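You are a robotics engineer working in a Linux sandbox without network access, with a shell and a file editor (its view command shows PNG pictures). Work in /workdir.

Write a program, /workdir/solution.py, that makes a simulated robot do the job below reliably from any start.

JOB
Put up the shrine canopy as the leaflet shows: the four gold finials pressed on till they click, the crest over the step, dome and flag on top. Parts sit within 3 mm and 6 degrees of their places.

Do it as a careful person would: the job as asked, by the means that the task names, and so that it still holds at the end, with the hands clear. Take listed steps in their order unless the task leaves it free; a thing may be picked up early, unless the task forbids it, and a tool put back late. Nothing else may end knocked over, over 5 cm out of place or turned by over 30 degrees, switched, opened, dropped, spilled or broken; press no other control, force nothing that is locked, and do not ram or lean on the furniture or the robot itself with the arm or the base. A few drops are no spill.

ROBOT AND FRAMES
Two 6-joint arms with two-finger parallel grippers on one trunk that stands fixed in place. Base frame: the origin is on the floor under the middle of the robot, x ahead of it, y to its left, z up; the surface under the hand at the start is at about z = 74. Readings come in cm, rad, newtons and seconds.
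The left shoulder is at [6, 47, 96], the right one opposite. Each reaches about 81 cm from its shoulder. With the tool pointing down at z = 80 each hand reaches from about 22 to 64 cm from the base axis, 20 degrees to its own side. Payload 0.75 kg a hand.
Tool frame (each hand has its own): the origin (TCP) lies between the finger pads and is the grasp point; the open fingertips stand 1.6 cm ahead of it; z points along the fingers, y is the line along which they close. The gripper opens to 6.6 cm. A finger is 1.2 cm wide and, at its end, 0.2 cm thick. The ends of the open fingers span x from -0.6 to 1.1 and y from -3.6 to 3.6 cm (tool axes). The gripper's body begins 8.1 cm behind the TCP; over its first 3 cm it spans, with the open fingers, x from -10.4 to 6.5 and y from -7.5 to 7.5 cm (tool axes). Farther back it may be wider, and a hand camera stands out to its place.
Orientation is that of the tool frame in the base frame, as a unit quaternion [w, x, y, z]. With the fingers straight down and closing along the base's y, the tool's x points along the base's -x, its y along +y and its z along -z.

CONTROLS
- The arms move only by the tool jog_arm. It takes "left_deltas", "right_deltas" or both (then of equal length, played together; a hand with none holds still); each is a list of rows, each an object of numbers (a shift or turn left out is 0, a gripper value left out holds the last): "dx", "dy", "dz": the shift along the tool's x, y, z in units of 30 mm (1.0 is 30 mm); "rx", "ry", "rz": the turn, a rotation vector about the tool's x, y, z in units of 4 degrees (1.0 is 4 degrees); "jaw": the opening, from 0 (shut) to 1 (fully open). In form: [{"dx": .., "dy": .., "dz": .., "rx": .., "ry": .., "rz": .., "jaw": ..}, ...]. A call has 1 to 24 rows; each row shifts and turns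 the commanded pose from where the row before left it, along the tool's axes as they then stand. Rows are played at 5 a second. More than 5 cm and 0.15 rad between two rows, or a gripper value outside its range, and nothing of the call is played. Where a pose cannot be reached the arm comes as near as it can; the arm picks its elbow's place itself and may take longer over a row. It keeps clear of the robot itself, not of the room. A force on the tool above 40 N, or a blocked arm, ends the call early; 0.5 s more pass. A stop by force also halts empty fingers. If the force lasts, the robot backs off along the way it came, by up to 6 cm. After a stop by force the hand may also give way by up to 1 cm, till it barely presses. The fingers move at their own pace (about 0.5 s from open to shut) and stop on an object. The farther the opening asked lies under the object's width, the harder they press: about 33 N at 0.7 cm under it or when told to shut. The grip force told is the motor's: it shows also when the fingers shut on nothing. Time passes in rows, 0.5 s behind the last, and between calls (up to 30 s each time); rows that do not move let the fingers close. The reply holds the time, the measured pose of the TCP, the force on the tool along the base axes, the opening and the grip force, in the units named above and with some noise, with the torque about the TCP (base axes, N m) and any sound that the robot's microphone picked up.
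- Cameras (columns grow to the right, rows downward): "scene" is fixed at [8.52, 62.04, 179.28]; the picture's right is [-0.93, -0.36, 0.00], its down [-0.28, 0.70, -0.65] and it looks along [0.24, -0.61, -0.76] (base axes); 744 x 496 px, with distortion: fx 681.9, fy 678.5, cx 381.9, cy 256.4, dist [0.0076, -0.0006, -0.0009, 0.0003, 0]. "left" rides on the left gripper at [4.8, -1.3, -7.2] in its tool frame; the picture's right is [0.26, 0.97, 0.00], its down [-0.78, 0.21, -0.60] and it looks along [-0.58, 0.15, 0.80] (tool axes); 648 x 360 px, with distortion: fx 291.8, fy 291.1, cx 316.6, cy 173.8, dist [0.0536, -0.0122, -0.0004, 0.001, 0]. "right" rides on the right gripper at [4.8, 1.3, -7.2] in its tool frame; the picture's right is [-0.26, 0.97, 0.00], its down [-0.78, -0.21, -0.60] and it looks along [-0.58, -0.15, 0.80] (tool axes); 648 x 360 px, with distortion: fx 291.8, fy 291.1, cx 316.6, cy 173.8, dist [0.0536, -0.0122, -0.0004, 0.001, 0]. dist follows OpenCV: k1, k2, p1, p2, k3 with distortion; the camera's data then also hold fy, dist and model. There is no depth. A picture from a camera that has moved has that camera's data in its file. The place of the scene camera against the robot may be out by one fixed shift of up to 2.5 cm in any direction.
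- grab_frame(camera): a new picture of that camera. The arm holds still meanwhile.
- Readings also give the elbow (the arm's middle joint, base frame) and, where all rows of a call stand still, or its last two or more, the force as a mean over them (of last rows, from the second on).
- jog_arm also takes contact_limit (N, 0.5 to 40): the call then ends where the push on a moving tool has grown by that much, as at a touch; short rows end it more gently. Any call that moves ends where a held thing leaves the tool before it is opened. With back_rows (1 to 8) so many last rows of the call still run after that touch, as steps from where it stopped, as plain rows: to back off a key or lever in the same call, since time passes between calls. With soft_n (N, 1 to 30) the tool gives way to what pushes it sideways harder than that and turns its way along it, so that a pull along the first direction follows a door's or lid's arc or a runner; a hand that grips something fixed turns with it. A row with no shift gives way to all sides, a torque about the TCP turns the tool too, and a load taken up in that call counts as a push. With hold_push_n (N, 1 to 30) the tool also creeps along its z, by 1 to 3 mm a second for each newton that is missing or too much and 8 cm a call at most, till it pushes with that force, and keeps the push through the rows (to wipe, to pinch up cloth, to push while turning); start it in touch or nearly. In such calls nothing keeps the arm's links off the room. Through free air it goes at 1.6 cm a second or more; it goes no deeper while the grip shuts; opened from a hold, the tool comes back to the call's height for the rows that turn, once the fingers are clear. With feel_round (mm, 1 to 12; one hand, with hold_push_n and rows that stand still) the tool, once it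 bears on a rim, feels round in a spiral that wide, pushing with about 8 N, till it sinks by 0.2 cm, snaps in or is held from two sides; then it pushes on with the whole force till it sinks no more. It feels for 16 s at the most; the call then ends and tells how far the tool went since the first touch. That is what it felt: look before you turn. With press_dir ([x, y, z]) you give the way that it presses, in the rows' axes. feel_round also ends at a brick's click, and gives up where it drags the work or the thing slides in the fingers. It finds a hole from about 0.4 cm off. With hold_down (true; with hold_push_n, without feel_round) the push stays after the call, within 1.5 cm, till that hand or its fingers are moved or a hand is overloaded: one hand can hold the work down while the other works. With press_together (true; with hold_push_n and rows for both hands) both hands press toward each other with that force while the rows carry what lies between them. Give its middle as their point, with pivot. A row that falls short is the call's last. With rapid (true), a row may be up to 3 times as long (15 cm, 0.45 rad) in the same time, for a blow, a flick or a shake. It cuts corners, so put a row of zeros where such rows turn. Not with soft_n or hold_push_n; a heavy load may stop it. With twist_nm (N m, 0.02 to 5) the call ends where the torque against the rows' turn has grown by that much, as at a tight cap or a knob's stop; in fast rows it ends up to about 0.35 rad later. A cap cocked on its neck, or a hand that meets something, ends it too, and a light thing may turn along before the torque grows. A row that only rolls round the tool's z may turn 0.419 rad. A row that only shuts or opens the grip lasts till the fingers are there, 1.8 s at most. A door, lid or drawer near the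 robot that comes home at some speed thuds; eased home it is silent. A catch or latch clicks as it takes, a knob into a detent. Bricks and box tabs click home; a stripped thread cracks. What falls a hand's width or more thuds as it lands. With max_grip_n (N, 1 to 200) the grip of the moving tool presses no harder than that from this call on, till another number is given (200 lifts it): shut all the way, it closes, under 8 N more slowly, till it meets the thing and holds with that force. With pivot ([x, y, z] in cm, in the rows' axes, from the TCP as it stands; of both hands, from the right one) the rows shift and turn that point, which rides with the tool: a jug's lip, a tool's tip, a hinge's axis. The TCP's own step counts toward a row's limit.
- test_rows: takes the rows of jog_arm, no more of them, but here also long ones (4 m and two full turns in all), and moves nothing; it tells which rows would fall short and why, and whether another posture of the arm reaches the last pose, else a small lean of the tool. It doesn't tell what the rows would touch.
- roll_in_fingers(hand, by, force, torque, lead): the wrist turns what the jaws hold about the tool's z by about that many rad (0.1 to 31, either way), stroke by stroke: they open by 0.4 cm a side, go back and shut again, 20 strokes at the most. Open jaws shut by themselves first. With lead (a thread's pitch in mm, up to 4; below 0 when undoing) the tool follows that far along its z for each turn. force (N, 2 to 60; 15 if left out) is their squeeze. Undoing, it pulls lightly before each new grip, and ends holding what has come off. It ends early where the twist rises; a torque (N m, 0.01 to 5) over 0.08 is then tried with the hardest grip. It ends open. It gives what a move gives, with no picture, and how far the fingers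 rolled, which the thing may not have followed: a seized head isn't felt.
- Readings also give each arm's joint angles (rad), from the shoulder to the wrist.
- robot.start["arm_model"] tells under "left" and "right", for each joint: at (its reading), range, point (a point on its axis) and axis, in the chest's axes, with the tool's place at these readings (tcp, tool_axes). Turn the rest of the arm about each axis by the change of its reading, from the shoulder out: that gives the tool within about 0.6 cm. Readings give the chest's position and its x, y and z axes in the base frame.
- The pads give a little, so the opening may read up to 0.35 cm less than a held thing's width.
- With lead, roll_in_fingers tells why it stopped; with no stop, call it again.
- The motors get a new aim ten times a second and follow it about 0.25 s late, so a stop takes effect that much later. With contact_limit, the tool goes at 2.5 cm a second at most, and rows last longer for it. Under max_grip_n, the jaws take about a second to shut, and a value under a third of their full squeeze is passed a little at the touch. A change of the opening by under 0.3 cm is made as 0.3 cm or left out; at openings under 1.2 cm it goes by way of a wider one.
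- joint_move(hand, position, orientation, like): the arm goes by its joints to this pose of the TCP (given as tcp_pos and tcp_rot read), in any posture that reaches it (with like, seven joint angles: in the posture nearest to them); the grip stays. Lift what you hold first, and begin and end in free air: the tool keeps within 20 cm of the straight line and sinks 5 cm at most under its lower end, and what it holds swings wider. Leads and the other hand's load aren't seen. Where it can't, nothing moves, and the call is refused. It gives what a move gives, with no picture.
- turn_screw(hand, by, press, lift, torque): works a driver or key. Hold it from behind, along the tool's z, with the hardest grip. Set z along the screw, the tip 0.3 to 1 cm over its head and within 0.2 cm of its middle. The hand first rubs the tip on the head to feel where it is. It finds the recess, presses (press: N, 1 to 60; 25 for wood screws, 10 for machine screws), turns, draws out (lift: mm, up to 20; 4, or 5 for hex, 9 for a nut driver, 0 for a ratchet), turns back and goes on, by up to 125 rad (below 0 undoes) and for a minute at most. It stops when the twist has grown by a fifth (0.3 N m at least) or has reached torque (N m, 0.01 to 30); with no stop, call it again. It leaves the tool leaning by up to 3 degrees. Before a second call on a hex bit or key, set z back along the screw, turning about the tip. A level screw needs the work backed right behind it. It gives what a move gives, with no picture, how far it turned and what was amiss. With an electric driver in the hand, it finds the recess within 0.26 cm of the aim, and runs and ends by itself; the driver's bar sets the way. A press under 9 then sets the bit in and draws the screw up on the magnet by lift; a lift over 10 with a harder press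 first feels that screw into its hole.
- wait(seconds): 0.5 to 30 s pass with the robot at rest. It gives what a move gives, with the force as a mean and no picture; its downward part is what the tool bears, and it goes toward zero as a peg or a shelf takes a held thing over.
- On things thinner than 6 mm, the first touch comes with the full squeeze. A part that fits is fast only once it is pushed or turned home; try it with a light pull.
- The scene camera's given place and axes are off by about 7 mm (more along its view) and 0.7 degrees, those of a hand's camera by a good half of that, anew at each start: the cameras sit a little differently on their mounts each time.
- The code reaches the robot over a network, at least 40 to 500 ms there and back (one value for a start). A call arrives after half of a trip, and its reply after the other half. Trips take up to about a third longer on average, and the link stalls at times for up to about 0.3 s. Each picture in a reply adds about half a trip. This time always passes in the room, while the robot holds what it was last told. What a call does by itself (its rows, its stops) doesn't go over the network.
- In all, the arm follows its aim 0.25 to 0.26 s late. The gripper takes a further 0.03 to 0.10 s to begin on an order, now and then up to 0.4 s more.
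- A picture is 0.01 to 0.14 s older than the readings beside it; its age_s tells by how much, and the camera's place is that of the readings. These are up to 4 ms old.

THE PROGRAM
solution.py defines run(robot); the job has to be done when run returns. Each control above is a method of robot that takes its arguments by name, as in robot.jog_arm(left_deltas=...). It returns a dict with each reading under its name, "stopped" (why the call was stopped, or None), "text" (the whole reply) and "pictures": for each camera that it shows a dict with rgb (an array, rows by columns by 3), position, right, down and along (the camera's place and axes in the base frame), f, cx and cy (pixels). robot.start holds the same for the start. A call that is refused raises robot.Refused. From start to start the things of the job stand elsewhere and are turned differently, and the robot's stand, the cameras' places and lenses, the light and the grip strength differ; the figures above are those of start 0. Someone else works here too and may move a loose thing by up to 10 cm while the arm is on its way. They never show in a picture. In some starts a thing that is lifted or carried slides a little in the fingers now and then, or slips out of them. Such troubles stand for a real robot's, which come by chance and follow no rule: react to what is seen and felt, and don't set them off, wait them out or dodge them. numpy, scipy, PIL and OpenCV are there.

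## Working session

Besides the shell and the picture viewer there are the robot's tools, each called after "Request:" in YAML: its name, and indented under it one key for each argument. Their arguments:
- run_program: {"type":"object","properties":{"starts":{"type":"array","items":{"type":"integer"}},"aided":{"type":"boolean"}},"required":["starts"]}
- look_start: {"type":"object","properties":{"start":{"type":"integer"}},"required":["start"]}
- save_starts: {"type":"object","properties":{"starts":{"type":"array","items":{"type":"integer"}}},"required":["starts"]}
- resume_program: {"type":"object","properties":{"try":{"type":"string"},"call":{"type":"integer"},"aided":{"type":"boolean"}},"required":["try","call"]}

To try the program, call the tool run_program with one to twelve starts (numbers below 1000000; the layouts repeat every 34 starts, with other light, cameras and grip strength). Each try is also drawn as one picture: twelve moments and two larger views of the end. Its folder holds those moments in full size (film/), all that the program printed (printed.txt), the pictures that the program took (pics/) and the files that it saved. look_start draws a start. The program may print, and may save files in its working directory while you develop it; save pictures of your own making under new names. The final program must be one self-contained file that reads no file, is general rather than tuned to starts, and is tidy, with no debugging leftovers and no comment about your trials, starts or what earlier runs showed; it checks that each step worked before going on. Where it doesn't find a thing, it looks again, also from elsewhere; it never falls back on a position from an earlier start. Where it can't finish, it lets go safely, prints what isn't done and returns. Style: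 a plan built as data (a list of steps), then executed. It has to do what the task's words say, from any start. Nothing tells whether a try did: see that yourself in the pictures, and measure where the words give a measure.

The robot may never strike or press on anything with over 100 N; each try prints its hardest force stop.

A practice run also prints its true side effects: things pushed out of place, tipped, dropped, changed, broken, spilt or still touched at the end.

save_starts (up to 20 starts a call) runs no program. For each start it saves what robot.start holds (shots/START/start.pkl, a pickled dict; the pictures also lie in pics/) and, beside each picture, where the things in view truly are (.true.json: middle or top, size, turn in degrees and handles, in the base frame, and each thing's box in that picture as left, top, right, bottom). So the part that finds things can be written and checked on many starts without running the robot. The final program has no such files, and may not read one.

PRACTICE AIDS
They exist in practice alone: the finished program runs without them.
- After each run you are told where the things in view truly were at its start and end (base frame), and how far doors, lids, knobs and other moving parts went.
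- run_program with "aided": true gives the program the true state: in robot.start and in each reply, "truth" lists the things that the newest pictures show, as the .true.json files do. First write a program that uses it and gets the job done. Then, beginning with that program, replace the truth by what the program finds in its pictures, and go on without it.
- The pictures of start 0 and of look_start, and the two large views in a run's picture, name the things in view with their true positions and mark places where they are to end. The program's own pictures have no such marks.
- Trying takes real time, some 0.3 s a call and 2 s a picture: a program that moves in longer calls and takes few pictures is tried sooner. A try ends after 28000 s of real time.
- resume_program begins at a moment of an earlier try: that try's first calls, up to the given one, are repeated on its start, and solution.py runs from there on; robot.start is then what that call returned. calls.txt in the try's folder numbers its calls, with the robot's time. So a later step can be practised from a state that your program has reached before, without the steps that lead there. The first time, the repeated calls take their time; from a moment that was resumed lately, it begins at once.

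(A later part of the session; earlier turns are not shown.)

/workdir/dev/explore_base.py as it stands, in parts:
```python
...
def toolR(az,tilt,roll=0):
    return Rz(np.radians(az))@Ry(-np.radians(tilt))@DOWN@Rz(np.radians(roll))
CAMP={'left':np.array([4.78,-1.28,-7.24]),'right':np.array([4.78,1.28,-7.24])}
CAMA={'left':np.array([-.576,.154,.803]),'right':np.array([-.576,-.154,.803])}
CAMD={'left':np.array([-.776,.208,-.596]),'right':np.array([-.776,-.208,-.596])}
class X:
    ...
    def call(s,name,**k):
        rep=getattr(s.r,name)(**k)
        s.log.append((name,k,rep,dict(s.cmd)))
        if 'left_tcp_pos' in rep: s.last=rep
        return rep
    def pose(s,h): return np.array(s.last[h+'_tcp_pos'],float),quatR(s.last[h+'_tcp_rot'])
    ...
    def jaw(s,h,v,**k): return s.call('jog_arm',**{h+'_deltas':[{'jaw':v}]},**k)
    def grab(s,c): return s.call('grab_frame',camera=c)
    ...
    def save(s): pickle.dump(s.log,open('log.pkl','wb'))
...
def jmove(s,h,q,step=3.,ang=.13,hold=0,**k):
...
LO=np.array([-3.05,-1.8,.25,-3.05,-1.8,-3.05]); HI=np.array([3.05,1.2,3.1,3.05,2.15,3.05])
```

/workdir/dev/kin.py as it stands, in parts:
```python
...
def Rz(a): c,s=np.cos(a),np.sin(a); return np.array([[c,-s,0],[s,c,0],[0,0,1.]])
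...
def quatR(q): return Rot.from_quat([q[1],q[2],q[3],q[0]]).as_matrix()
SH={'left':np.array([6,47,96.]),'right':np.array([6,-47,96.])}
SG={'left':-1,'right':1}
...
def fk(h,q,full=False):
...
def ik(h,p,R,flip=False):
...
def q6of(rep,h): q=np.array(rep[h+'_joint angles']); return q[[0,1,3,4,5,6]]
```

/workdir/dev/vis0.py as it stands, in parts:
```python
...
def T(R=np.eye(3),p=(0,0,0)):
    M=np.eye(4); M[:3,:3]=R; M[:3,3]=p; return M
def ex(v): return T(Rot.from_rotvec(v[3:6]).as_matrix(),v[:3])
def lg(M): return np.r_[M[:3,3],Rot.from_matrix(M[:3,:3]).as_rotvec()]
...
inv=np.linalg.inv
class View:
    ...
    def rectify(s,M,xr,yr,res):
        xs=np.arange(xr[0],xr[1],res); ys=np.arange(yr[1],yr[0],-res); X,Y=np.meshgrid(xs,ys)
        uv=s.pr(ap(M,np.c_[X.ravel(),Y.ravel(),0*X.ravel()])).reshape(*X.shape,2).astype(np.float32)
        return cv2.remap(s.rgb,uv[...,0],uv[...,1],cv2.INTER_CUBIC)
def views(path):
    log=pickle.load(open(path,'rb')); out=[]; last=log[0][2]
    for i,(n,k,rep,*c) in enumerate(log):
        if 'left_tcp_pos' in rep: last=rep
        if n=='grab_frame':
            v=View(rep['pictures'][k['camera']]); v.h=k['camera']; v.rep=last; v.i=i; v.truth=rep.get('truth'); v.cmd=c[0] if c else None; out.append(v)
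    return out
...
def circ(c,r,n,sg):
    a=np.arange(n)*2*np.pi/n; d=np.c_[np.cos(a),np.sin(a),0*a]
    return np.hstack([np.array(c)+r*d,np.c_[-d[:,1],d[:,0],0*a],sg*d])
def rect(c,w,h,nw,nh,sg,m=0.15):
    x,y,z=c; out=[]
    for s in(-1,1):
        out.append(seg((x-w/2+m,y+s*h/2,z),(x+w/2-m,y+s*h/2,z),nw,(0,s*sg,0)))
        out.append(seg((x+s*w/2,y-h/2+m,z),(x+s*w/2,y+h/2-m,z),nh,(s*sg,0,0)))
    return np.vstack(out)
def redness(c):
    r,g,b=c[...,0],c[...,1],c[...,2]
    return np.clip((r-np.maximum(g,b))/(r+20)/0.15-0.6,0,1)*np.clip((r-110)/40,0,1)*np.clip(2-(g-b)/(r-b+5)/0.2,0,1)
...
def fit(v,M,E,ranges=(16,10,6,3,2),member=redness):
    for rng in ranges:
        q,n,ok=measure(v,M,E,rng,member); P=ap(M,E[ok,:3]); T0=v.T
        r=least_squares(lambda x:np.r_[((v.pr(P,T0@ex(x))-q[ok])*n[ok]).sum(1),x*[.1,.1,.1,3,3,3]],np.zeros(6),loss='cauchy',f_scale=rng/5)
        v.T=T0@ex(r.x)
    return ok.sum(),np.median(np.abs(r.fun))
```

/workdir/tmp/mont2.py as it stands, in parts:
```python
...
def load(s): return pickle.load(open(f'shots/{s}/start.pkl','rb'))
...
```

Request:
run_program:
  starts: [18,6,30,21]
  aided: true

```text
start 18: the program ran to its end; ended at 176 s after 154 calls; force stops 0; side effects: none; picture: runs/006_start18/film.png
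truly, at the start (base frame, cm): canopy plinth middle [43.3, 2.9, 75.4], turned -87.0 degrees; pillar middle [45.9, 40.9, 82.4], turned -87.0 degrees; pillar middle [46.3, 35.3, 82.4], turned -87.0 degrees; pillar middle [46.6, 29.7, 82.4], turned -87.0 degrees; pillar middle [46.9, 24.1, 82.4], turned -87.0 degrees; back screen middle [53.4, 32.9, 80.7], turned -87.0 degrees; side railing middle [38.6, 38.0, 77.2], turned -87.0 degrees; side railing middle [39.3, 26.1, 77.2], turned -87.0 degrees; canopy roof middle [50.1, -27.0, 77.7], turned -87.0 degrees; dome middle [33.7, -11.9, 77.1], turned -87.0 degrees; saffron flag middle [56.1, -9.7, 74.4], turned 81.0 degrees; crest middle [35.9, -34.3, 77.6], turned -87.0 degrees; gold finial middle [31.5, 40.0, 77.7], turned -87.0 degrees; gold finial middle [31.8, 34.4, 77.7], turned -87.0 degrees; gold finial middle [32.1, 28.9, 77.7], turned -87.0 degrees; gold finial middle [32.4, 23.3, 77.7], turned -87.0 degrees
truly, at the end (base frame, cm): canopy plinth middle [43.3, 2.9, 75.4], turned -87.0 degrees; pillar middle [45.9, 40.9, 82.4], turned -87.0 degrees; pillar middle [46.3, 35.3, 82.4], turned -87.0 degrees; pillar middle [46.6, 29.7, 82.4], turned -87.0 degrees; pillar middle [46.9, 24.1, 82.4], turned -87.0 degrees; back screen middle [53.4, 32.9, 80.7], turned -87.0 degrees; side railing middle [38.6, 38.0, 77.2], turned -87.0 degrees; side railing middle [39.3, 26.1, 77.2], turned -87.0 degrees; canopy roof middle [50.1, -27.0, 77.7], turned -87.0 degrees; dome middle [33.7, -11.9, 77.1], turned -87.0 degrees; saffron flag middle [56.1, -9.7, 74.4], turned 81.0 degrees; crest middle [35.9, -34.3, 77.6], turned -87.0 degrees; gold finial middle [31.5, 40.0, 77.7], turned -87.0 degrees; gold finial middle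 [31.8, 34.4, 77.7], turned -87.0 degrees; gold finial middle [32.1, 28.9, 77.7], turned -87.0 degrees; gold finial middle [32.4, 23.3, 77.7], turned -87.0 degrees
wall 67.0517168045044

start 6: the program ran to its end; ended at 156 s after 154 calls; force stops 0; side effects: none; picture: runs/006_start6/film.png
truly, at the start (base frame, cm): canopy plinth middle [51.2, 2.8, 75.4], turned -90.0 degrees; pillar middle [51.4, 38.6, 82.4], turned -92.0 degrees; pillar middle [51.2, 33.0, 82.4], turned -92.0 degrees; pillar middle [51.0, 27.4, 82.4], turned -92.0 degrees; pillar middle [50.8, 21.8, 82.4], turned -92.0 degrees; back screen middle [58.1, 29.9, 80.7], turned -92.0 degrees; side railing middle [43.8, 36.5, 77.2], turned -92.0 degrees; side railing middle [43.4, 24.5, 77.2], turned -92.0 degrees; canopy roof middle [53.1, -26.5, 77.7], turned -90.0 degrees; dome middle [41.2, -6.3, 76.5], turned -100.0 degrees; saffron flag middle [32.3, 12.2, 74.4], turned 55.0 degrees; crest middle [38.7, -33.3, 77.6], turned -90.0 degrees; gold finial middle [36.9, 39.1, 77.7], turned -92.0 degrees; gold finial middle [36.7, 33.6, 77.7], turned -92.0 degrees; gold finial middle [36.5, 28.0, 77.7], turned -92.0 degrees; gold finial middle [36.3, 22.4, 77.7], turned -92.0 degrees
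truly, at the end (base frame, cm): canopy plinth middle [51.2, 2.8, 75.4], turned -90.0 degrees; pillar middle [51.4, 38.6, 82.4], turned -92.0 degrees; pillar middle [51.2, 33.0, 82.4], turned -92.0 degrees; pillar middle [51.0, 27.4, 82.4], turned -92.0 degrees; pillar middle [50.8, 21.8, 82.4], turned -92.0 degrees; back screen middle [58.1, 29.9, 80.7], turned -92.0 degrees; side railing middle [43.8, 36.5, 77.2], turned -92.0 degrees; side railing middle [43.4, 24.5, 77.2], turned -92.0 degrees; canopy roof middle [53.1, -26.5, 77.7], turned -90.0 degrees; dome middle [41.2, -6.3, 76.5], turned -100.0 degrees; saffron flag middle [32.3, 12.2, 74.4], turned 55.0 degrees; crest middle [38.7, -33.3, 77.6], turned -90.0 degrees; gold finial middle [36.9, 39.1, 77.7], turned -92.0 degrees; gold finial middle [36.7, 33.6, 77.7], turned -92.0 degrees; gold finial middle [36.5, 28.0, 77.7], turned -92.0 degrees; gold finial middle [36.3, 22.4, 77.7], turned -92.0 degrees
wall 62.0973117351532

start 30: the program ran to its end; ended at 192 s after 153 calls; force stops 0; side effects: none; picture: runs/006_start30/film.png
truly, at the start (base frame, cm): canopy plinth middle [49.6, 2.0, 75.4], turned -96.0 degrees; pillar middle [50.1, 41.5, 82.4], turned -78.0 degrees; pillar middle [51.3, 36.0, 82.4], turned -78.0 degrees; pillar middle [52.5, 30.5, 82.4], turned -78.0 degrees; pillar middle [53.6, 25.0, 82.4], turned -78.0 degrees; back screen middle [58.7, 34.7, 80.7], turned -78.0 degrees; side railing middle [43.3, 37.5, 77.2], turned -78.0 degrees; side railing middle [45.8, 25.8, 77.2], turned -78.0 degrees; canopy roof middle [52.0, -26.5, 77.7], turned -90.0 degrees; dome middle [42.2, -45.9, 77.1], turned -162.0 degrees; saffron flag middle [29.4,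 -36.9, 74.4], turned -152.0 degrees; crest middle [37.5, -33.1, 77.6], turned -90.0 degrees; gold finial middle [35.9, 38.4, 77.7], turned -78.0 degrees; gold finial middle [37.1, 32.9, 77.7], turned -78.0 degrees; gold finial middle [38.3, 27.5, 77.7], turned -78.0 degrees; gold finial middle [39.5, 22.0, 77.7], turned -78.0 degrees
truly, at the end (base frame, cm): canopy plinth middle [49.6, 2.0, 75.4], turned -96.0 degrees; pillar middle [50.1, 41.5, 82.4], turned -78.0 degrees; pillar middle [51.3, 36.0, 82.4], turned -78.0 degrees; pillar middle [52.5, 30.5, 82.4], turned -78.0 degrees; pillar middle [53.6, 25.0, 82.4], turned -78.0 degrees; back screen middle [58.7, 34.7, 80.7], turned -78.0 degrees; side railing middle [43.3, 37.5, 77.2], turned -78.0 degrees; side railing middle [45.8, 25.8, 77.2], turned -78.0 degrees; canopy roof middle [52.0, -26.5, 77.7], turned -90.0 degrees; dome middle [42.2, -45.9, 77.1], turned -162.0 degrees; saffron flag middle [29.4, -36.9, 74.4], turned -152.0 degrees; crest middle [37.5, -33.1, 77.6], turned -90.0 degrees; gold finial middle [35.9, 38.4, 77.7], turned -78.0 degrees; gold finial middle [37.1, 32.9, 77.7], turned -78.0 degrees; gold finial middle [38.3, 27.5, 77.7], turned -78.0 degrees; gold finial middle [39.5, 22.0, 77.7], turned -78.0 degrees
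wall 69.61782145500183

start 21: the program ran to its end; ended at 163 s after 156 calls; force stops 0; side effects: none; picture: runs/006_start21/film.png
truly, at the start (base frame, cm): canopy plinth middle [46.2, -2.0, 75.4], turned -96.0 degrees; pillar middle [51.1, 34.7, 82.4], turned -90.0 degrees; pillar middle [51.1, 29.1, 82.4], turned -90.0 degrees; pillar middle [51.1, 23.5, 82.4], turned -90.0 degrees; back screen middle [58.1, 26.3, 80.7], turned -90.0 degrees; side railing middle [43.6, 32.3, 77.2], turned -90.0 degrees; side railing middle [43.6, 20.3, 77.2], turned -90.0 degrees; canopy roof middle [50.6, -34.3, 77.7], turned -95.0 degrees; dome middle [41.3, -18.0, 77.1], turned -8.0 degrees; saffron flag middle [62.2, -11.9, 74.4], turned 25.0 degrees; crest middle [35.6, -39.6, 77.6], turned -95.0 degrees; gold finial middle [36.6, 34.7, 77.7], turned -90.0 degrees; gold finial middle [36.6, 29.1, 77.7], turned -90.0 degrees; gold finial middle [36.6, 23.5, 77.7], turned -90.0 degrees; gold finial middle [36.6, 17.9, 77.7], turned -90.0 degrees; pillar board middle [47.1, 26.3, 75.3], turned -90.0 degrees
truly, at the end (base frame, cm): canopy plinth middle [46.2, -2.0, 75.4], turned -96.0 degrees; pillar middle [51.1, 34.7, 82.4], turned -90.0 degrees; pillar middle [51.1, 29.1, 82.4], turned -90.0 degrees; pillar middle [51.1, 23.5, 82.4], turned -90.0 degrees; pillar middle [51.1, 17.9, 82.4], turned -90.0 degrees; back screen middle [58.1, 26.3, 80.7], turned -90.0 degrees; side railing middle [43.6, 32.3, 77.2], turned -90.0 degrees; side railing middle [43.6, 20.3, 77.2], turned -90.0 degrees; canopy roof middle [50.6, -34.3, 77.7], turned -95.0 degrees; dome middle [41.3, -18.0, 77.1], turned -8.0 degrees; saffron flag middle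 [62.2, -11.9, 74.4], turned 25.0 degrees; crest middle [35.6, -39.6, 77.6], turned -95.0 degrees; gold finial middle [36.6, 34.7, 77.7], turned -90.0 degrees; gold finial middle [36.6, 29.1, 77.7], turned -90.0 degrees; gold finial middle [36.6, 23.5, 77.7], turned -90.0 degrees; gold finial middle [36.6, 17.9, 77.7], turned -90.0 degrees
wall 63.22999119758606
```

```bash
cd /workdir; ls runs; tail -n 3 runs/*/printed.txt | grep -i -E "wall|STOP"
```

```text
002_start1
004_start0
005_start0
006_start18
006_start21
006_start30
006_start6
wall 67.0517168045044
wall 63.22999119758606
wall 69.61782145500183
wall 62.0973117351532
```

```bash
cd /workdir; cat >> dev/vis0.py <<'E'
def plinthE():
    return np.vstack([rect((0,0,0),19,16,38,32,-1)]+[circ((a*7.4,b*5.9,0),.625,20,1) for a in(-1,1) for b in(-1,1)]+[rect((0,5.9,0),10.08,.67,20,2,1)]+[rect((a*7.4,0,0),.67,6.48,2,16,1) for a in(-1,1)])
def coarse(v,M,span=7,yaws=np.arange(-12,13,2)):
    res=.25; S=13+span
    im=v.rectify(M,(-S,S),(-S,S),res).astype(np.float32)
    red=redness(im); dark=(im.max(2)<95)&(im[...,0]<1.5*im[...,1]+5)
    m=((2*red-1)*~dark).astype(np.float32)
    xs=np.arange(-13,13,res); X,Y=np.meshgrid(xs,-xs); best=None
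    for a in np.radians(yaws):
        x,y=np.cos(a)*X+np.sin(a)*Y,-np.sin(a)*X+np.cos(a)*Y
        t=np.where((abs(x)<9.5)&(abs(y)<8),1.,np.where((abs(x)<11)&(abs(y)<9.5),-1.,0)); t[np.hypot(x,y)<3]=0
        t[np.hypot(abs(x)-7.4,abs(y)-5.9)<.7]=-1; t[(abs(x)<5)&(abs(y-5.9)<.4)]=-1; t[(abs(abs(x)-7.4)<.4)&(abs(y)<3.2)]=-1
        c=cv2.matchTemplate(m,t.astype(np.float32),cv2.TM_CCORR); _,mx,_,l=cv2.minMaxLoc(c)
        if best is None or mx>best[0]: best=(mx,a,l[0]*res-span,span-l[1]*res)
    M2=M@T(Rz(best[1]),(best[2],best[3],0)); v.T=M@inv(M2)@v.T
E
cat > tmp/c1.py <<'E'
import sys; sys.path.insert(0,'/workdir/dev')
from vis0 import *
out={}
for s in (18,6,30,21):
    V=views(f'runs/006_start{s}/log.pkl'); log=pickle.load(open(f'runs/006_start{s}/log.pkl','rb'))
    t=[t for t in log[0][2]['truth'] if t['name']=='canopy plinth'][0]
    PL=T(Rz(np.radians(t['yaw'])),t['centre'])@T(p=(0,.9,1.4)); E=plinthE(); D=[]
    for v in V:
        coarse(v,PL); n,r=fit(v,PL,E,(12,8,5,5,3,2,2))
        h=v.h; tp=T(quatR(v.rep[h+'_tcp_rot']),v.rep[h+'_tcp_pos']); d=lg(inv(tp)@v.T@inv(v.T0)@tp)
        if s==18: print(h,n,round(r,2),tp[:3,:3]@d[:3],np.degrees(tp[:3,:3]@d[3:]))
        if r<.2 and n>150: D.append(dict(h=h,q=q6of(v.rep,h),tp=tp,T0=v.T0,T=v.T,qc=ik(h,*v.cmd[h]),F=v.rep[h+'_contact_force']))
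    out[s]=(PL,D); print(s,len(D),len(V))
pickle.dump(out,open('tmp/c1.pkl','wb'))
E
python3 tmp/c1.py
```

```text
right 336 0.08 [-0.132 -0.372  0.309] [-1.565 -0.573 -1.766]
right 329 0.06 [-0.051 -0.455  0.236] [-1.499 -0.477 -1.757]
right 332 0.08 [ 0.073 -0.536  0.082] [-1.396 -0.203 -1.596]
right 311 0.07 [-0.075 -0.463  0.017] [-1.427  0.016 -1.481]
right 295 0.1 [-0.141 -0.357  0.049] [-1.367 -0.007 -1.352]
right 287 0.09 [-0.152 -0.302  0.113] [-1.303  0.189 -1.115]
right 336 0.07 [-0.169 -0.309  0.086] [-1.232  0.249 -1.08 ]
right 336 0.08 [-0.08  -0.4   -0.094] [-1.287  0.323 -1.23 ]
right 333 0.07 [ 0.013 -0.378 -0.026] [-1.345  0.226 -1.144]
right 324 0.07 [-0.153 -0.349  0.188] [-1.325 -0.364 -1.438]
right 314 0.07 [-0.127 -0.294  0.181] [-1.125 -0.298 -1.525]
right 333 0.06 [-0.172 -0.275  0.189] [-1.094 -0.324 -1.517]
right 336 0.07 [-0.198 -0.202  0.237] [-0.432 -0.729 -1.886]
right 336 0.07 [-0.235 -0.357  0.264] [-0.993 -0.873 -2.127]
right 333 0.07 [-0.346 -0.34   0.244] [-1.565 -0.875 -2.199]
right 335 0.06 [ 0.011 -0.584  0.169] [-1.365 -0.7   -2.005]
right 329 0.09 [-0.031 -0.503  0.194] [-1.403 -0.864 -2.021]
right 276 0.08 [-0.002 -0.488  0.213] [-1.437 -0.505 -1.888]
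right 254 0.07 [-0.316 -0.4    0.2  ] [-1.796 -0.749 -2.067]
right 320 0.05 [-0.19  -0.588  0.149] [-1.328 -0.86  -2.496]
right 239 0.07 [0.047 0.077 0.129] [-0.919  0.71  -1.594]
right 331 0.08 [-0.111 -0.221  0.202] [-0.732 -0.257 -1.561]
left 336 0.14 [ 0.182 -0.161 -0.292] [ 1.947  0.462 -2.91 ]
left 318 0.13 [ 0.086 -0.212 -0.219] [ 1.726  0.596 -3.086]
left 336 0.1 [ 0.022 -0.141 -0.331] [ 2.489  0.26  -2.736]
left 294 0.12 [ 0.621  0.045 -0.199] [ 2.919 -0.056 -2.44 ]
left 318 0.12 [ 0.503 -0.036 -0.194] [ 2.118  0.036 -3.027]
left 336 0.07 [ 0.946  0.309 -0.334] [ 3.314 -0.974 -2.197]
left 327 0.11 [ 0.842  0.306 -0.237] [ 3.004  0.081 -2.326]
left 335 0.13 [ 0.346 -0.025 -0.377] [ 1.916  0.584 -2.839]
left 332 0.14 [ 0.142 -0.055 -0.419] [ 1.728  0.524 -2.871]
left 255 0.06 [ 0.28  -0.064 -0.355] [ 1.889  0.571 -2.895]
left 336 0.09 [-0.239 -0.109 -0.33 ] [ 1.945  1.043 -2.686]
left 336 0.15 [-0.227 -0.144 -0.236] [ 1.376  0.955 -2.984]
left 336 0.08 [-0.28  -0.285 -0.164] [ 1.145  0.917 -3.092]
left 235 0.07 [-0.524 -0.009 -0.259] [ 1.573  0.87  -3.053]
left 254 0.07 [-0.627  0.374 -0.341] [ 2.037  1.264 -2.796]
left 308 0.07 [-0.354  0.467 -0.72 ] [ 3.25   0.607 -1.929]
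left 317 0.19 [-0.402 -0.523 -0.009] [ 0.453  0.437 -3.529]
left 336 0.08 [-0.104  0.074 -0.428] [ 1.394  1.377 -2.614]
left 286 0.06 [ 0.167  0.03  -0.381] [ 1.646  0.994 -2.68 ]
left 310 0.09 [ 0.586  0.095 -0.305] [ 2.049  0.826 -2.816]
left 295 0.09 [ 0.555  0.099 -0.305] [ 1.672  0.964 -2.924]
left 331 0.13 [ 0.628  1.16  -0.431] [ 3.585 -0.072 -1.946]
18 44 44
6 39 44
30 37 44
21 43 44/workdir/dev/vis0.py:59: RuntimeWarning: divide by zero encountered in divide
  return np.clip((r-np.maximum(g,b))/(r+20)/0.15-0.6,0,1)*np.clip((r-110)/40,0,1)*np.clip(2-(g-b)/(r-b+5)/0.2,0,1)
/workdir/dev/vis0.py:59: RuntimeWarning: invalid value encountered in divide
  return np.clip((r-np.maximum(g,b))/(r+20)/0.15-0.6,0,1)*np.clip((r-110)/40,0,1)*np.clip(2-(g-b)/(r-b+5)/0.2,0,1)
```

```bash
cd /workdir; cat > tmp/c2.py <<'E'
import sys; sys.path.insert(0,'/workdir/dev')
from vis0 import *
data=pickle.load(open('tmp/c1.pkl','rb'))
def grav(h,q):
    p,R,e,w,J=fk(h,q,True); s=SG[h]
    pts=[(SH[h]+e)/2,e+(w-e)*.45,w+R[:,2]*9-R[:,0]*1]; ms=[.8,.9,.9]; frm=[2,3,6]
    tau=np.zeros(6); org=[SH[h],SH[h],e,w,w,w]
    for c,m,k in zip(pts,ms,frm):
        for j in range(k): tau[j]+=J[3:,j]@np.cross((c-org[j])/100,[0,0,-9.81*m])
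    return tau
def run(D,h,PL,opts,verbose=False):
    C0=np.mean([lg(inv(d['tp'])@d['T0']) for d in D],0); C0=ex(C0)
    Q=[ik(h,d['tp'][:3,3],d['tp'][:3,:3]) for d in D]; G=[grav(h,q) for q in Q]
    def f(x,full=False):
        off,cam,base,comp,bl,sc,bg=x[:6],x[6:12],x[12:18],x[18:24],x[24:30],x[30:36],x[36:42]
        r=[]
        for d,q,g in zip(D,Q,G):
            qq=q+off+comp*g+bl*np.tanh((d['qc']-q)/.002)+sc*(q-np.mean(Q,0))+bg*np.tanh(g/.05)
            p,R=fk(h,qq); M=T(p=SH[h])@ex(base)@T(p=-SH[h])@T(R,p)@C0@ex(cam)
            e=lg(inv(d['T'])@M); r.append(np.r_[e[:3]*10,np.degrees(e[3:])*4])
        pr=np.r_[off/.05,cam[:3]/.4,cam[3:]/.01,base[:2]/.1,base[2]/opts.get('bz',1e-3),base[3:5]/opts.get('br',1e-5),base[5]/.01,comp/opts.get('comp',1e-7),bl/opts.get('bl',1e-7),sc/opts.get('sc',1e-7),bg/opts.get('bg',1e-7)]
        return np.array(r) if full else np.r_[np.ravel(r),pr*.5]
    s=least_squares(f,np.zeros(42),loss='soft_l1',x_scale='jac'); r=f(s.x,True)
    print(h,list(opts),'rms mm %.2f deg %.3f'%(np.sqrt((r[:,:3]**2).sum(1).mean()),np.sqrt((r[:,3:]**2).sum(1).mean())/4),end=' ')
    x=s.x; print('off',np.degrees(x[:6]).round(1),'cam',x[6:9].round(2),np.degrees(x[9:12]).round(2),*[f'{k} {(x[i:i+6]*1000).round(1)}' for k,i in(('comp',18),('bl',24),('sc',30),('bg',36)) if k in opts],x[12:18] if 'br' in opts else '')
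    if verbose: print(r)
for s,(PL,D) in data.items():
    for h in('left','right'):
        Dh=[d for d in D if d['h']==h]
        for o in [{},{'comp':.01},{'comp':.01,'bl':.01,'bg':.01},{'comp':.01,'bz':1,'br':.02},{'comp':.01,'sc':.01}][:5 if s==18 else 3]: run(Dh,h,PL,o)
E
python3 tmp/c2.py
```

```text
left [] rms mm 1.08 deg 0.181 off [-0.2  0.5 -0.5 -0.4  2.2 -2.9] cam [-0.36  0.3   0.45] [-0.28 -0.05  0.17] 
left ['comp'] rms mm 1.07 deg 0.169 off [-0.2  0.5 -1.1 -0.4  2.1 -2.9] cam [-0.36  0.3   0.44] [-0.24 -0.04  0.17] comp [ 0.   0.   2.3 -7.2  3.1 -2.5] 
left ['comp', 'bl', 'bg'] rms mm 1.06 deg 0.160 off [-0.2  0.4 -1.2 -0.5  2.2 -2.9] cam [-0.37  0.29  0.46] [-0.24 -0.05  0.16] comp [-0.   0.1  2.9 -6.7  2.9 -0.1] bl [ 0.4 -0.3 -0.3  1.4  0.3 -0.3] bg [-0.   0.3 -0.8  0.1  0.1 -1.5] 
left ['comp', 'bz', 'br'] rms mm 1.01 deg 0.159 off [-0.2  0.5 -0.3 -0.2  2.1 -2.9] cam [-0.36  0.29  0.45] [-0.23 -0.09  0.14] comp [-0.  -0.2 -0.8 -7.4  3.4 -2. ] [ 0.307  0.019  0.016  0.004 -0.002  0.   ]
left ['comp', 'sc'] rms mm 1.03 deg 0.156 off [-0.2  1.  -1.3 -0.4  2.  -2.9] cam [-0.35  0.34  0.33] [-0.25 -0.05  0.16] comp [-0.  -1.1  4.   1.4 -1.4 -0.6] sc [-4.1 -0.3 -5.8  7.5 -4.3 -0.9] 
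right [] rms mm 0.98 deg 0.142 off [ 0.4  0.6 -1.1 -1.3  1.5  2.2] cam [-0.02 -0.2  -0.44] [-0.22 -0.31 -0.12] 
right ['comp'] rms mm 0.97 deg 0.137 off [ 0.4  0.5 -0.9 -1.3  1.5  2.2] cam [-0.02 -0.22 -0.4 ] [-0.24 -0.29 -0.11] comp [-0.   0.2 -0.9  2.6  8.3 -0.4] 
right ['comp', 'bl', 'bg'] rms mm 0.95 deg 0.131 off [ 0.4  0.5 -0.7 -1.3  1.3  2.2] cam [-0.01 -0.22 -0.39] [-0.25 -0.31 -0.12] comp [-0.   0.2 -1.4  0.9  6.8 -0.1] bl [-0.4  0.1  0.4 -0.5 -0.4 -0.9] bg [ 0.   0.3 -0.5  0.5  2.7 -1.1] 
right ['comp', 'bz', 'br'] rms mm 0.82 deg 0.121 off [ 0.5  0.5 -0.8 -1.6  1.5  2.2] cam [-0.03 -0.23 -0.4 ] [-0.27 -0.4  -0.17] comp [ 0.  -0.  -1.1  1.   7.3 -0. ] [0.072 0.068 0.018 0.002 0.007 0.   ]
right ['comp', 'sc'] rms mm 0.97 deg 0.136 off [ 0.4  0.4 -0.7 -1.3  1.5  2.2] cam [-0.02 -0.22 -0.41] [-0.24 -0.29 -0.11] comp [-0.   0.4 -1.7  0.4  7.9 -0.1] sc [-0.9 -1.9 -0.4 -2.9 -0.5 -0.5] 
left [] rms mm 1.06 deg 0.191 off [-0.7  0.2  0.1  3.5 -0.6 -0.8] cam [ 0.24 -0.01 -0.62] [-0.62 -0.03 -0.03] 
left ['comp'] rms mm 1.04 deg 0.152 off [-0.8  0.4  0.1  3.5 -0.7 -0.8] cam [ 0.24  0.01 -0.68] [-0.54 -0.03 -0.03] comp [ -0.   -0.2  -0.6 -14.5   0.6  -0.4] 
left ['comp', 'bl', 'bg'] rms mm 1.01 deg 0.154 off [-0.7  0.4  0.1  3.4 -0.6 -0.8] cam [ 0.24  0.01 -0.67] [-0.55 -0.04 -0.04] comp [ -0.   -0.2  -0.6 -11.7   2.   -0.1] bl [ 0.4  0.2  0.1  2.  -0.8  0.6] bg [ 0.   0.3  0.1 -0.5 -1.8 -1.9] 
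right [] rms mm 1.62 deg 0.195 off [-1.  -0.1  0.   2.7 -0.6  0.3] cam [ 0.21  0.22 -0.49] [0.07 0.28 0.17] 
right ['comp'] rms mm 1.61 deg 0.190 off [-1.   0.1 -1.6  2.7 -0.6  0.3] cam [ 0.2   0.24 -0.51] [0.12 0.27 0.17] comp [-0.  -0.4  7.1 -4.6 -3.8 -1.1] 
right ['comp', 'bl', 'bg'] rms mm 1.51 deg 0.194 off [-0.9  0.1 -0.9  2.7 -0.6  0.3] cam [ 0.2   0.23 -0.5 ] [0.13 0.24 0.15] comp [-0.  -0.5  4.3 -0.5 -3.1  0. ] bl [-1.4  0.5 -0.3  0.3 -0.1  0.2] bg [-0.   0.1 -0.6 -0.8 -0.4 -0.7] 
left [] rms mm 0.91 deg 0.232 off [ 1.3  0.3 -0.2 -5.4 -3.8  3.9] cam [-0.43  0.26  0.06] [0.15 0.17 0.05] 
left ['comp'] rms mm 0.90 deg 0.212 off [ 1.3  0.1  0.1 -5.4 -3.8  3.9] cam [-0.43  0.23  0.11] [0.1  0.16 0.04] comp [-0.   0.2 -1.1  8.2  4.9 -1.6] 
left ['comp', 'bl', 'bg'] rms mm 0.87 deg 0.184 off [ 1.3  0.4 -0.2 -5.3 -4.   3.9] cam [-0.43  0.26  0.06] [0.08 0.16 0.04] comp [ 0.   0.1  0.1  6.6  4.  -0.2] bl [-0.6  2.6  0.6 -3.   0.8 -1.5] bg [-0.   0.3 -0.1  0.7  3.3 -5.1] 
right [] rms mm 1.10 deg 0.187 off [-0.1  0.2  0.1  0.8 -0.8  5.3] cam [-0.02  0.02 -0.65] [ 0.06 -0.34 -0.04] 
right ['comp'] rms mm 1.09 deg 0.162 off [-0.1  0.4  0.5  0.8 -0.9  5.3] cam [-0.01  0.02 -0.67] [ 0.15 -0.34 -0.04] comp [ -0.   -0.1  -2.2 -10.    5.7  -2.9] 
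right ['comp', 'bl', 'bg'] rms mm 1.07 deg 0.163 off [-0.1  0.4  0.1  0.7 -0.9  5.3] cam [-0.01  0.01 -0.67] [ 0.16 -0.33 -0.04] comp [ 0.  -0.3 -0.9 -8.   6.  -0.2] bl [ 0.3  0.5  0.3 -0.1 -0.6  0.3] bg [-0.   0.3  0.1 -0.4  0.2 -3.1] 
left [] rms mm 0.95 deg 0.160 off [-0.4 -0.2  0.   1.9 -1.8  2.1] cam [ 0.03 -0.04 -0.55] [ 0.27 -0.24 -0.29] 
left ['comp'] rms mm 0.92 deg 0.151 off [-0.4 -0.4  1.   1.9 -1.9  2.1] cam [ 0.04 -0.06 -0.53] [ 0.3  -0.24 -0.29] comp [ 0.   0.2 -4.1 -4.1  8.2  1.4] 
left ['comp', 'bl', 'bg'] rms mm 0.92 deg 0.148 off [-0.4 -0.3  0.8  1.9 -1.9  2.1] cam [ 0.04 -0.06 -0.52] [ 0.29 -0.25 -0.29] comp [ 0.   0.3 -4.1 -5.   8.5  0. ] bl [ 0.1  0.6  3.7  0.4  2.3 -0. ] bg [-0.  -0.2  0.5  0.3  1.9  1.1] 
right [] rms mm 1.12 deg 0.230 off [ 0.3  0.7 -0.5 -2.  -1.3 -3.6] cam [-0.16 -0.08 -0.37] [-0.23 -0.13 -0.22] 
right ['comp'] rms mm 1.14 deg 0.194 off [ 0.3  1.  -0.7 -2.  -1.4 -3.7] cam [-0.16 -0.05 -0.44] [-0.19 -0.15 -0.24] comp [  0.   -0.4   0.4 -10.    2.9  -1.3] 
right ['comp', 'bl', 'bg'] rms mm 1.14 deg 0.187 off [ 0.3  0.9 -0.7 -2.  -1.4 -3.7] cam [-0.15 -0.06 -0.43] [-0.17 -0.14 -0.23] comp [-0.  -0.3  0.4 -6.7  2.9 -0.3] bl [ 0.1 -0.1 -0.7  0.3  0.   0.2] bg [ 0.   0.7 -0.5 -0.8 -0.4 -4.9] 
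```

```bash
cd /workdir
cat > tmp/f1.py <<'E'
import sys; sys.path.insert(0,'/workdir/dev')
from vis0 import *
np.set_printoptions(precision=1,suppress=True,linewidth=200)
for s in (18,21):
    log=pickle.load(open(f'runs/006_start{s}/log.pkl','rb')); h='right'
    rows=[]
    for n,k,rep,c in log[1:]:
        if n=='jog_arm' and h+'_deltas' in k:
            qc=ik(h,*c[h]); q=ik(h,np.array(rep[h+'_tcp_pos']),quatR(rep[h+'_tcp_rot'])); rows.append((len(k[h+'_deltas']),qc,q,q6of(rep,h),rep[h+'_contact_force']))
    one=[r for r in rows if r[0]==1]; q0=one[0][1]
    print(s,len(one))
    for j,blk in zip((1,2,4),range(3)):
        b=one[blk*20:blk*20+20]
        print('cmd',np.array([(r[1]-q0)[j]*1000 for r in b])); print('act',np.array([(r[2]-q0)[j]*1000 for r in b])); print('rd ',np.array([(r[3]-q0)[j]*1000 for r in b]))
        o=[1,2,4][(blk+1)%3]; print('oth',np.array([(r[2]-q0)[o]*1000 for r in b]))
for s in (18,6,30,21):
  log=pickle.load(open(f'runs/006_start{s}/log.pkl','rb'))
  for h in('left','right'):
    prev=None; A=[]
    for n,k,rep,c in log[1:]:
        if n=='jog_arm' and h+'_deltas' in k and len(k[h+'_deltas'])>2 and k[h+'_deltas'][-1]=={}:
            qc=ik(h,*c[h]); q=ik(h,np.array(rep[h+'_tcp_pos']),quatR(rep[h+'_tcp_rot']))
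            if prev is not None: A.append(np.r_[qc-prev,qc-q])
            prev=qc
    A=np.array(A)
    print(s,h,' | '.join('%5.1f(%.1f) %5.1f(%.1f)'%tuple(f(1000*A[A[:,j]*sg>.04,6+j]) for sg in(1,-1) for f in(np.median,np.std)) for j in range(6)))
E
python3 tmp/f1.py 2>&1 | grep -v -i warn
```

```text
18 60
cmd [  0.   6.  12.  18.  24.  18.  12.   6.   0.  -6. -12. -18. -24. -30. -36. -30. -24. -18. -12.  -6.]
act [-15.1  -9.6  -4.6  -2.7   7.4   7.7   7.7   7.3   7.8   7.2   6.3  -7.5  -9.3 -15.2 -22.4 -22.6 -23.7 -24.  -24.1 -23.4]
rd  [-14.8  -9.8  -4.8  -2.8   7.2   7.2   7.2   7.2   7.2   7.2   5.2  -6.8  -7.8 -14.8 -21.8 -21.8 -23.8 -23.8 -23.8 -23.8]
oth [10.1  8.3  7.8  7.1  8.2  8.1  7.8  8.   7.3  8.   7.  14.2 15.  14.5 14.1 13.1 14.6 14.8 14.8 15.1]
cmd [  6.  12.  18.  24.  30.  24.  18.  12.   6.   0.  -6. -12. -18. -24. -30. -24. -18. -12.  -6.   0.]
act [ 20.3  20.9  22.9  30.7  35.2  34.9  35.   35.6  31.8  24.3  18.8  15.2   7.8  -1.6 -10.  -11.   -9.6  -3.2   0.4   5.8]
rd  [ 20.4  20.4  23.4  28.4  34.4  35.4  34.4  34.4  30.4  23.4  18.4  14.4   6.4  -4.6 -11.6 -11.6 -11.6  -4.6  -0.6   4.4]
oth [-11.3 -10.9  -8.7 -10.  -10.   -2.9  -2.4  -5.9  -8.2  -7.1  -5.7  -9.9  -8.4  -8.3  -5.8  -7.6  -8.7  -9.7 -10.2  -6.5]
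cmd [  6.  12.  18.  24.  30.  24.  18.  12.   6.   0.  -6. -12. -18. -24. -30. -24. -18. -12.  -6.   0.]
act [ -4.8   2.4   2.9  15.8  13.2  12.   12.1   4.4   3.5  -0.2  -1.6 -16.4 -16.5 -31.9 -31.8 -35.  -28.2 -23.3 -14.5 -11.8]
rd  [ -4.6   4.4   4.4  14.4  14.4  14.4  11.4   4.4   0.4   0.4  -2.6 -12.6 -14.6 -30.6 -30.6 -32.6 -28.6 -21.6 -12.6 -11.6]
oth [-20.2 -20.7 -20.  -19.5 -20.7 -21.2 -19.3 -19.3 -18.2 -19.3 -19.5 -20.4 -19.5 -19.7 -19.5 -19.8 -19.7 -18.4 -19.3 -18.2]
21 61
cmd [   0.  -624.8 -618.8 -612.8 -606.8 -600.8 -606.8 -612.8 -618.8 -624.8 -630.8 -636.8 -642.8 -648.8 -654.8 -660.8 -654.8 -648.8 -642.8 -636.8]
act [ -10.9 -614.3 -614.  -613.7 -613.1 -612.  -611.8 -612.3 -612.5 -613.9 -613.  -617.7 -621.7 -629.9 -637.7 -642.  -642.3 -642.8 -642.2 -642.3]
rd  [ -11.7 -613.7 -613.7 -613.7 -613.7 -612.7 -612.7 -612.7 -612.7 -612.7 -612.7 -619.7 -622.7 -629.7 -636.7 -641.7 -641.7 -641.7 -641.7 -641.7]
oth [   6.6 1006.1 1005.7 1004.8 1004.3 1004.  1003.9 1005.  1006.1 1007.6 1005.7 1004.5 1005.3 1007.3 1006.6 1006.4 1006.2 1006.8 1005.7 1006.1]
cmd [1001.2 1007.2 1013.2 1019.2 1025.2 1031.2 1025.2 1019.2 1013.2 1007.2 1001.2  995.2  989.2  983.2  977.2  971.2  977.2  983.2  989.2  995.2]
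act [1006.2 1007.7 1012.1 1021.1 1024.4 1028.  1027.9 1027.8 1025.1 1018.4 1012.4 1001.1  999.5  995.   988.3  985.9  984.4  986.1  992.3  993.2]
rd  [1007.6 1007.6 1010.6 1021.6 1024.6 1026.6 1028.6 1028.6 1024.6 1017.6 1014.6 1000.6 1000.6  993.6  988.6  984.6  984.6  984.6  993.6  995.6]
oth [-414.3 -415.8 -415.2 -414.3 -408.2 -410.5 -409.3 -409.5 -407.6 -408.  -406.8 -407.6 -408.5 -410.8 -408.6 -409.8 -415.2 -416.9 -416.2 -415.4]
cmd [-411.3 -405.3 -399.3 -393.3 -387.3 -381.3 -387.3 -393.3 -399.3 -405.3 -411.3 -417.3 -423.3 -429.3 -435.3 -441.3 -435.3 -429.3 -423.3 -417.3]
act [-418.1 -412.6 -400.3 -398.7 -399.5 -387.9 -387.9 -400.6 -400.3 -400.4 -410.6 -412.9 -421.2 -421.2 -431.1 -439.6 -437.4 -434.9 -432.8 -423.6]
rd  [-416. -411. -398. -398. -398. -386. -386. -398. -398. -402. -409. -412. -421. -421. -430. -437. -438. -435. -433. -423.]
oth [-640.2 -640.2 -639.5 -639.6 -640.7 -639.5 -639.5 -640.2 -639.9 -638.8 -639.  -638.5 -639.1 -638.8 -639.2 -639.1 -637.8 -638.3 -638.4 -638.6]
18 left   2.5(2.8)  -1.9(3.2) |   0.2(8.4) -35.5(4.6) |   9.0(4.5)   0.2(14.4) |   9.2(4.1)   4.9(3.4) |  -1.3(7.1)  -6.9(5.3) |   3.9(4.1)  -4.9(3.7)
18 right   4.2(4.4)   1.0(4.9) |  23.1(3.5) -16.5(5.2) |  -1.8(4.6) -20.2(13.2) |  -0.9(7.2)  -7.1(8.4) |   8.9(6.8)   0.4(4.0) |   8.6(6.7)  -3.7(6.7)
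6 left  -0.7(0.6)  -5.3(2.9) |   2.8(5.4) -28.5(7.9) |   6.2(9.9)  -3.6(8.1) |  10.8(3.7)   3.9(3.6) |   1.3(6.3)  -6.7(7.2) |   1.4(2.6)  -7.1(4.0)
6 right   7.1(2.9)   1.2(3.2) |  19.8(4.7) -22.4(6.3) |   7.6(6.6) -13.9(9.7) |  -8.5(6.9)  -7.4(4.0) |   1.7(7.5)  -3.5(6.0) |   7.6(5.1)  -0.3(6.8)
30 left   0.5(2.3)  -4.9(2.7) | -10.0(7.6) -43.5(5.0) |  -2.5(4.5) -17.5(9.0) |  20.6(4.0)  15.0(4.7) |   6.5(5.2)  -3.8(4.5) |   1.6(5.0)  -9.3(3.5)
30 right   3.6(1.5)  -0.2(2.6) |  15.2(3.5) -21.5(5.0) |   3.4(2.8)  -8.7(6.0) |  -2.3(5.3)  -4.0(3.7) |  -0.1(5.8)  -4.1(3.2) |   4.1(3.3)  -1.6(4.0)
21 left   2.2(1.6)  -2.3(2.1) |  -5.4(9.3) -29.3(10.2) |  13.7(8.8)   9.0(16.3) |   9.5(2.8)   3.0(3.8) |  -6.5(2.8) -11.2(3.5) |  -0.4(6.1)  -3.2(3.9)
21 right   2.4(2.8)  -2.4(2.0) |  11.9(13.8) -18.9(8.7) |   2.5(9.8)  -8.6(7.3) |  -2.8(2.1)  -4.2(1.0) |   3.2(5.1)  -3.9(12.7) |   3.5(3.8)  -2.9(1.5)
```

```bash
cd /workdir; cat > tmp/f2.py <<'E'
import sys; sys.path.insert(0,'/workdir/dev')
from vis0 import *
np.set_printoptions(precision=2,suppress=True,linewidth=200)
log=pickle.load(open(f'runs/006_start18/log.pkl','rb'))
for h in('left','right'):
    A=[]
    for n,k,rep,c in log[1:]:
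        if n=='jog_arm':
            p,R=fk(h,q6of(rep,h)); A.append(np.r_[10*(p-rep[h+'_tcp_pos']),1000*Rot.from_matrix(R@quatR(rep[h+'_tcp_rot']).T).as_rotvec()])
    print(np.mean(A,0),np.std(A,0))
    V=[v for v in views('runs/006_start18/log.pkl') if v.h==h]
    C=np.array([lg(inv(T(*fk(h,q6of(v.rep,h))[::-1]))@v.T0) for v in V]); print(np.round(C.mean(0),4).tolist(),C.std(0)*[10,10,10,1e3,1e3,1e3])
    print(np.round(ex(C.mean(0)),4).tolist())
qs=np.array([q6of(rep,'right') for n,k,rep,c in log[1:] if n=='jog_arm'])
print(np.sort(np.unique(np.round(qs[24:90,4]*1000))))
print(np.sort(np.unique(np.round(qs[24:90,2]*1000))))
print([rep['left_tcp_pos'] for n,k,rep,c in log[30:40] if n=='jog_arm'])
print([rep['left_joint angles'] for n,k,rep,c in log[30:40] if n=='jog_arm'])
print([rep['left_contact_force'] for n,k,rep,c in log[30:40] if n=='jog_arm'])
E
python3 tmp/f2.py
```

```text
[-0.06  0.23  0.29  0.11 -0.57 -0.08] [0.18 0.17 0.32 0.6  1.32 0.76]
[4.7953, -1.1919, -7.2098, -0.5443, -0.4196, 1.2632] [0.75 0.53 0.4  1.36 0.95 0.91]
[[0.2566, -0.7748, -0.5777, 4.7953], [0.9665, 0.2062, 0.1528, -1.1919], [0.0007, -0.5976, 0.8018, -7.2098], [0.0, 0.0, 0.0, 1.0]]
[-0.07 -0.    0.04 -0.56  0.47  1.12] [0.24 0.27 0.35 1.03 1.29 1.16]
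[4.7544, 1.1534, -7.2346, -0.4476, -0.5817, 1.7605] [0.65 0.64 0.31 1.19 1.16 0.67]
[[-0.257, -0.776, -0.576, 4.7544], [0.9664, -0.2065, -0.1529, 1.1534], [-0.0003, -0.596, 0.803, -7.2346], [0.0, 0.0, 0.0, 1.0]]
[ 656.  998. 1000. 1002. 1009. 1016. 1018. 1019. 1021. 1023. 1025. 1026. 1028. 1030. 1031. 1035. 1042. 1045. 1607. 1609.]
[1574. 1581. 1585. 1590. 1592. 1593. 1595. 1597. 1599. 1600. 1602. 1604. 1606. 1609. 1614. 1616. 1620. 1621. 1660. 1665. 1667. 2168.]
[[38.0, 46.86, 108.13], [38.0, 46.86, 108.13], [38.0, 46.86, 108.12], [38.0, 46.86, 108.12], [38.0, 46.86, 108.12]]
[[0.003, -0.126, 0.0, 1.644, 0.0, 1.63, 0.003], [0.003, -0.126, 0.0, 1.644, 0.0, 1.63, 0.003], [0.003, -0.126, 0.0, 1.642, 0.0, 1.63, 0.003], [0.003, -0.126, 0.0, 1.642, 0.0, 1.63, 0.003], [0.003, -0.126, 0.0, 1.642, 0.0, 1.63, 0.003]]
[[-1.6, 0.0, -0.2], [-1.5, 0.6, -0.1], [-1.1, 0.3, -0.3], [-1.9, -0.4, -0.7], [-1.4, 0.2, -0.6]]
```

```bash
cd /workdir
cat >> dev/explore_base.py <<'E'
def readq(rep,h):
    q=q6of(rep,h); p,R,e,w,J=fk(h,q,True)
    r=np.r_[(rep[h+'_tcp_pos']-p)/.012,Rot.from_matrix(quatR(rep[h+'_tcp_rot'])@R.T).as_rotvec()/.0007,np.zeros(6)]
    A=np.vstack([J[:3]/.012,J[3:]/.0007,np.eye(6)/.00055])
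    return q+np.linalg.lstsq(A,r,rcond=None)[0]
def true(s,h): return fk(h,readq(s.last,h)+s.off[h])
def ikn(h,p,R,like):
    c=[ik(h,np.array(p,float),R,f) for f in(False,True)]
    assert c[0] is not None,('unreachable',h,p)
    return min(c,key=lambda q:np.abs(q-like).sum()+100*((q<LO)|(q>HI)).any())
def goto(s,h,p,R,n=0,tol=.1,step=2.,line=False,**k):
    p=np.array(p,float); qt=ikn(h,p,R,s.q[h])-s.off[h]
    if line:
        p0,R0=s.true(h); m=int(np.ceil(np.linalg.norm(p-p0)/3))
        for i in range(1,m): s.jmove(h,ikn(h,p0+(p-p0)*i/m,R,s.q[h])-s.off[h]+s.bias(h,qt),step=step)
    rep=s.jmove(h,qt+s.bias(h,qt),step=step,**k)
    for i in range(n):
        if np.linalg.norm(s.true(h)[0]-p)<tol: break
        rep=s.jmove(h,s.q[h]+.8*(qt-readq(s.last,h)))
    p1,R1=s.true(h); print(len(s.log)-1,h,'goto',p.round(1),'err',(p1-p).round(2),np.degrees(Rot.from_matrix(R1@R.T).as_rotvec()).round(1),rep[h+'_contact_force'],rep[h+'_finger_gap'])
def bias(s,h,qt):
    d=qt-readq(s.last,h)
    return np.where(d>0,[.003,.010,.005,.003,.003,.004],[-.003,-.024,-.009,-.003,-.003,-.004])*np.minimum(1,abs(d)/.01)
X.true=true; X.goto=goto; X.bias=bias
E
cat dev/kin.py dev/explore_base.py > solution.py; cat >> solution.py <<'E'
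def run(robot):
    x=X(robot); x.q={h:ik(h,*x.pose(h)) for h in('left','right')}
    x.off={'left':np.radians([-.2,.5,-.5,-.4,2.2,-2.9]),'right':np.radians([.4,.6,-1.1,-1.3,1.5,2.2])}
    try: go(x)
    finally: x.save()
def camat(x,h,tgt,dist,az,tilt,roll=0):
    R=toolR(az,tilt,roll); d=CAMA[h]-.2*CAMD[h]; d/=np.linalg.norm(d)
    x.goto(h,np.array(tgt)-R@(d*dist+CAMP[h]),R); x.call('wait',seconds=.5); x.grab(h)
def pick(x,h,p,R,jaw=.5,up=12):
    p=np.array(p); x.jaw(h,jaw)
    x.goto(h,p+[0,0,up],R); x.goto(h,p,R,n=4,line=True); x.grab(h); x.jaw(h,0); x.grab(h); x.goto(h,p+[0,0,up],R,line=True); x.grab(h)
def drop(x,h,p,R):
    x.goto(h,np.array(p)+[0,0,12],R); x.goto(h,p,R,line=True); x.jaw(h,1); x.goto(h,np.array(p)+[0,0,18],R,line=True)
def go(x):
    L,Rr='left','right'
    x.goto(Rr,[35,-25,104],toolR(0,0))
    x.goto(L,[35,30,104],toolR(0,0))
    for g in(1,.6,.3,0,1):
        x.call('jog_arm',left_deltas=[{'jaw':g}],right_deltas=[{'jaw':g}]); x.call('wait',seconds=1); x.grab(L); x.grab(Rr)
    def show(p,R,tgt,dist,other=Rr,h=L,az=80):
        x.goto(h,p,R)
        camat(x,other,tgt,dist,az,53); camat(x,other,tgt,dist,az-np.sign(az)*25,70)
        x.goto(other,[35,25*-SG[other],104],toolR(0,0))
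    # finial
    pick(x,L,[32.4,23.3,78.4],toolR(0,0)); show([40,3,98],toolR(-20,0),[40,3,96.5],13); drop(x,L,[30,14,76.5],toolR(0,0))
    # pillar
    pick(x,L,[46.9,24.1,86],toolR(3,0),up=8); show([40,3,106],toolR(-20,0),[40,3,96],13); x.goto(L,[40,3,96],toolR(-20,0)); x.grab(L)
    x.goto(L,[40,3,100],toolR(-20,0)); camat(x,Rr,[40,3,96],24,80,53); x.goto(Rr,[35,-25,104],toolR(0,0))
    drop(x,L,[42,57,86],toolR(0,0))
    # railing
    pick(x,L,[39.3,26.1,80.2],toolR(3,0,90),jaw=.4); show([40,3,100],toolR(-10,0),[40,3,97],14); drop(x,L,[30,53,81],toolR(0,0,90))
    # screen
    pick(x,L,[53.4,32.9,86.5],toolR(3,0,90),jaw=.4,up=16); show([40,3,104],toolR(-10,0),[40,3,97],20); camat(x,Rr,[40,3,94],14,80,53); x.goto(Rr,[35,-25,104],toolR(0,0)); drop(x,L,[50,65,88],toolR(0,0,90))
    x.goto(L,[35,25,104],toolR(0,0))
    # crest, dome
    pick(x,Rr,[35.9,-34.3,79.6],toolR(3,0,90),jaw=.4); show([40,-3,100],toolR(10,0),[40,-3,97.5],14,L,Rr,-80); drop(x,Rr,[35,-55,80],toolR(0,0,90))
    pick(x,Rr,[33.7,-11.9,77.9],toolR(45,0),jaw=1); show([40,-3,100],toolR(70,0),[40,-3,99],14,L,Rr,-80); drop(x,Rr,[45,-55,78.2],toolR(0,0))
E
```

```text
(no output)
```

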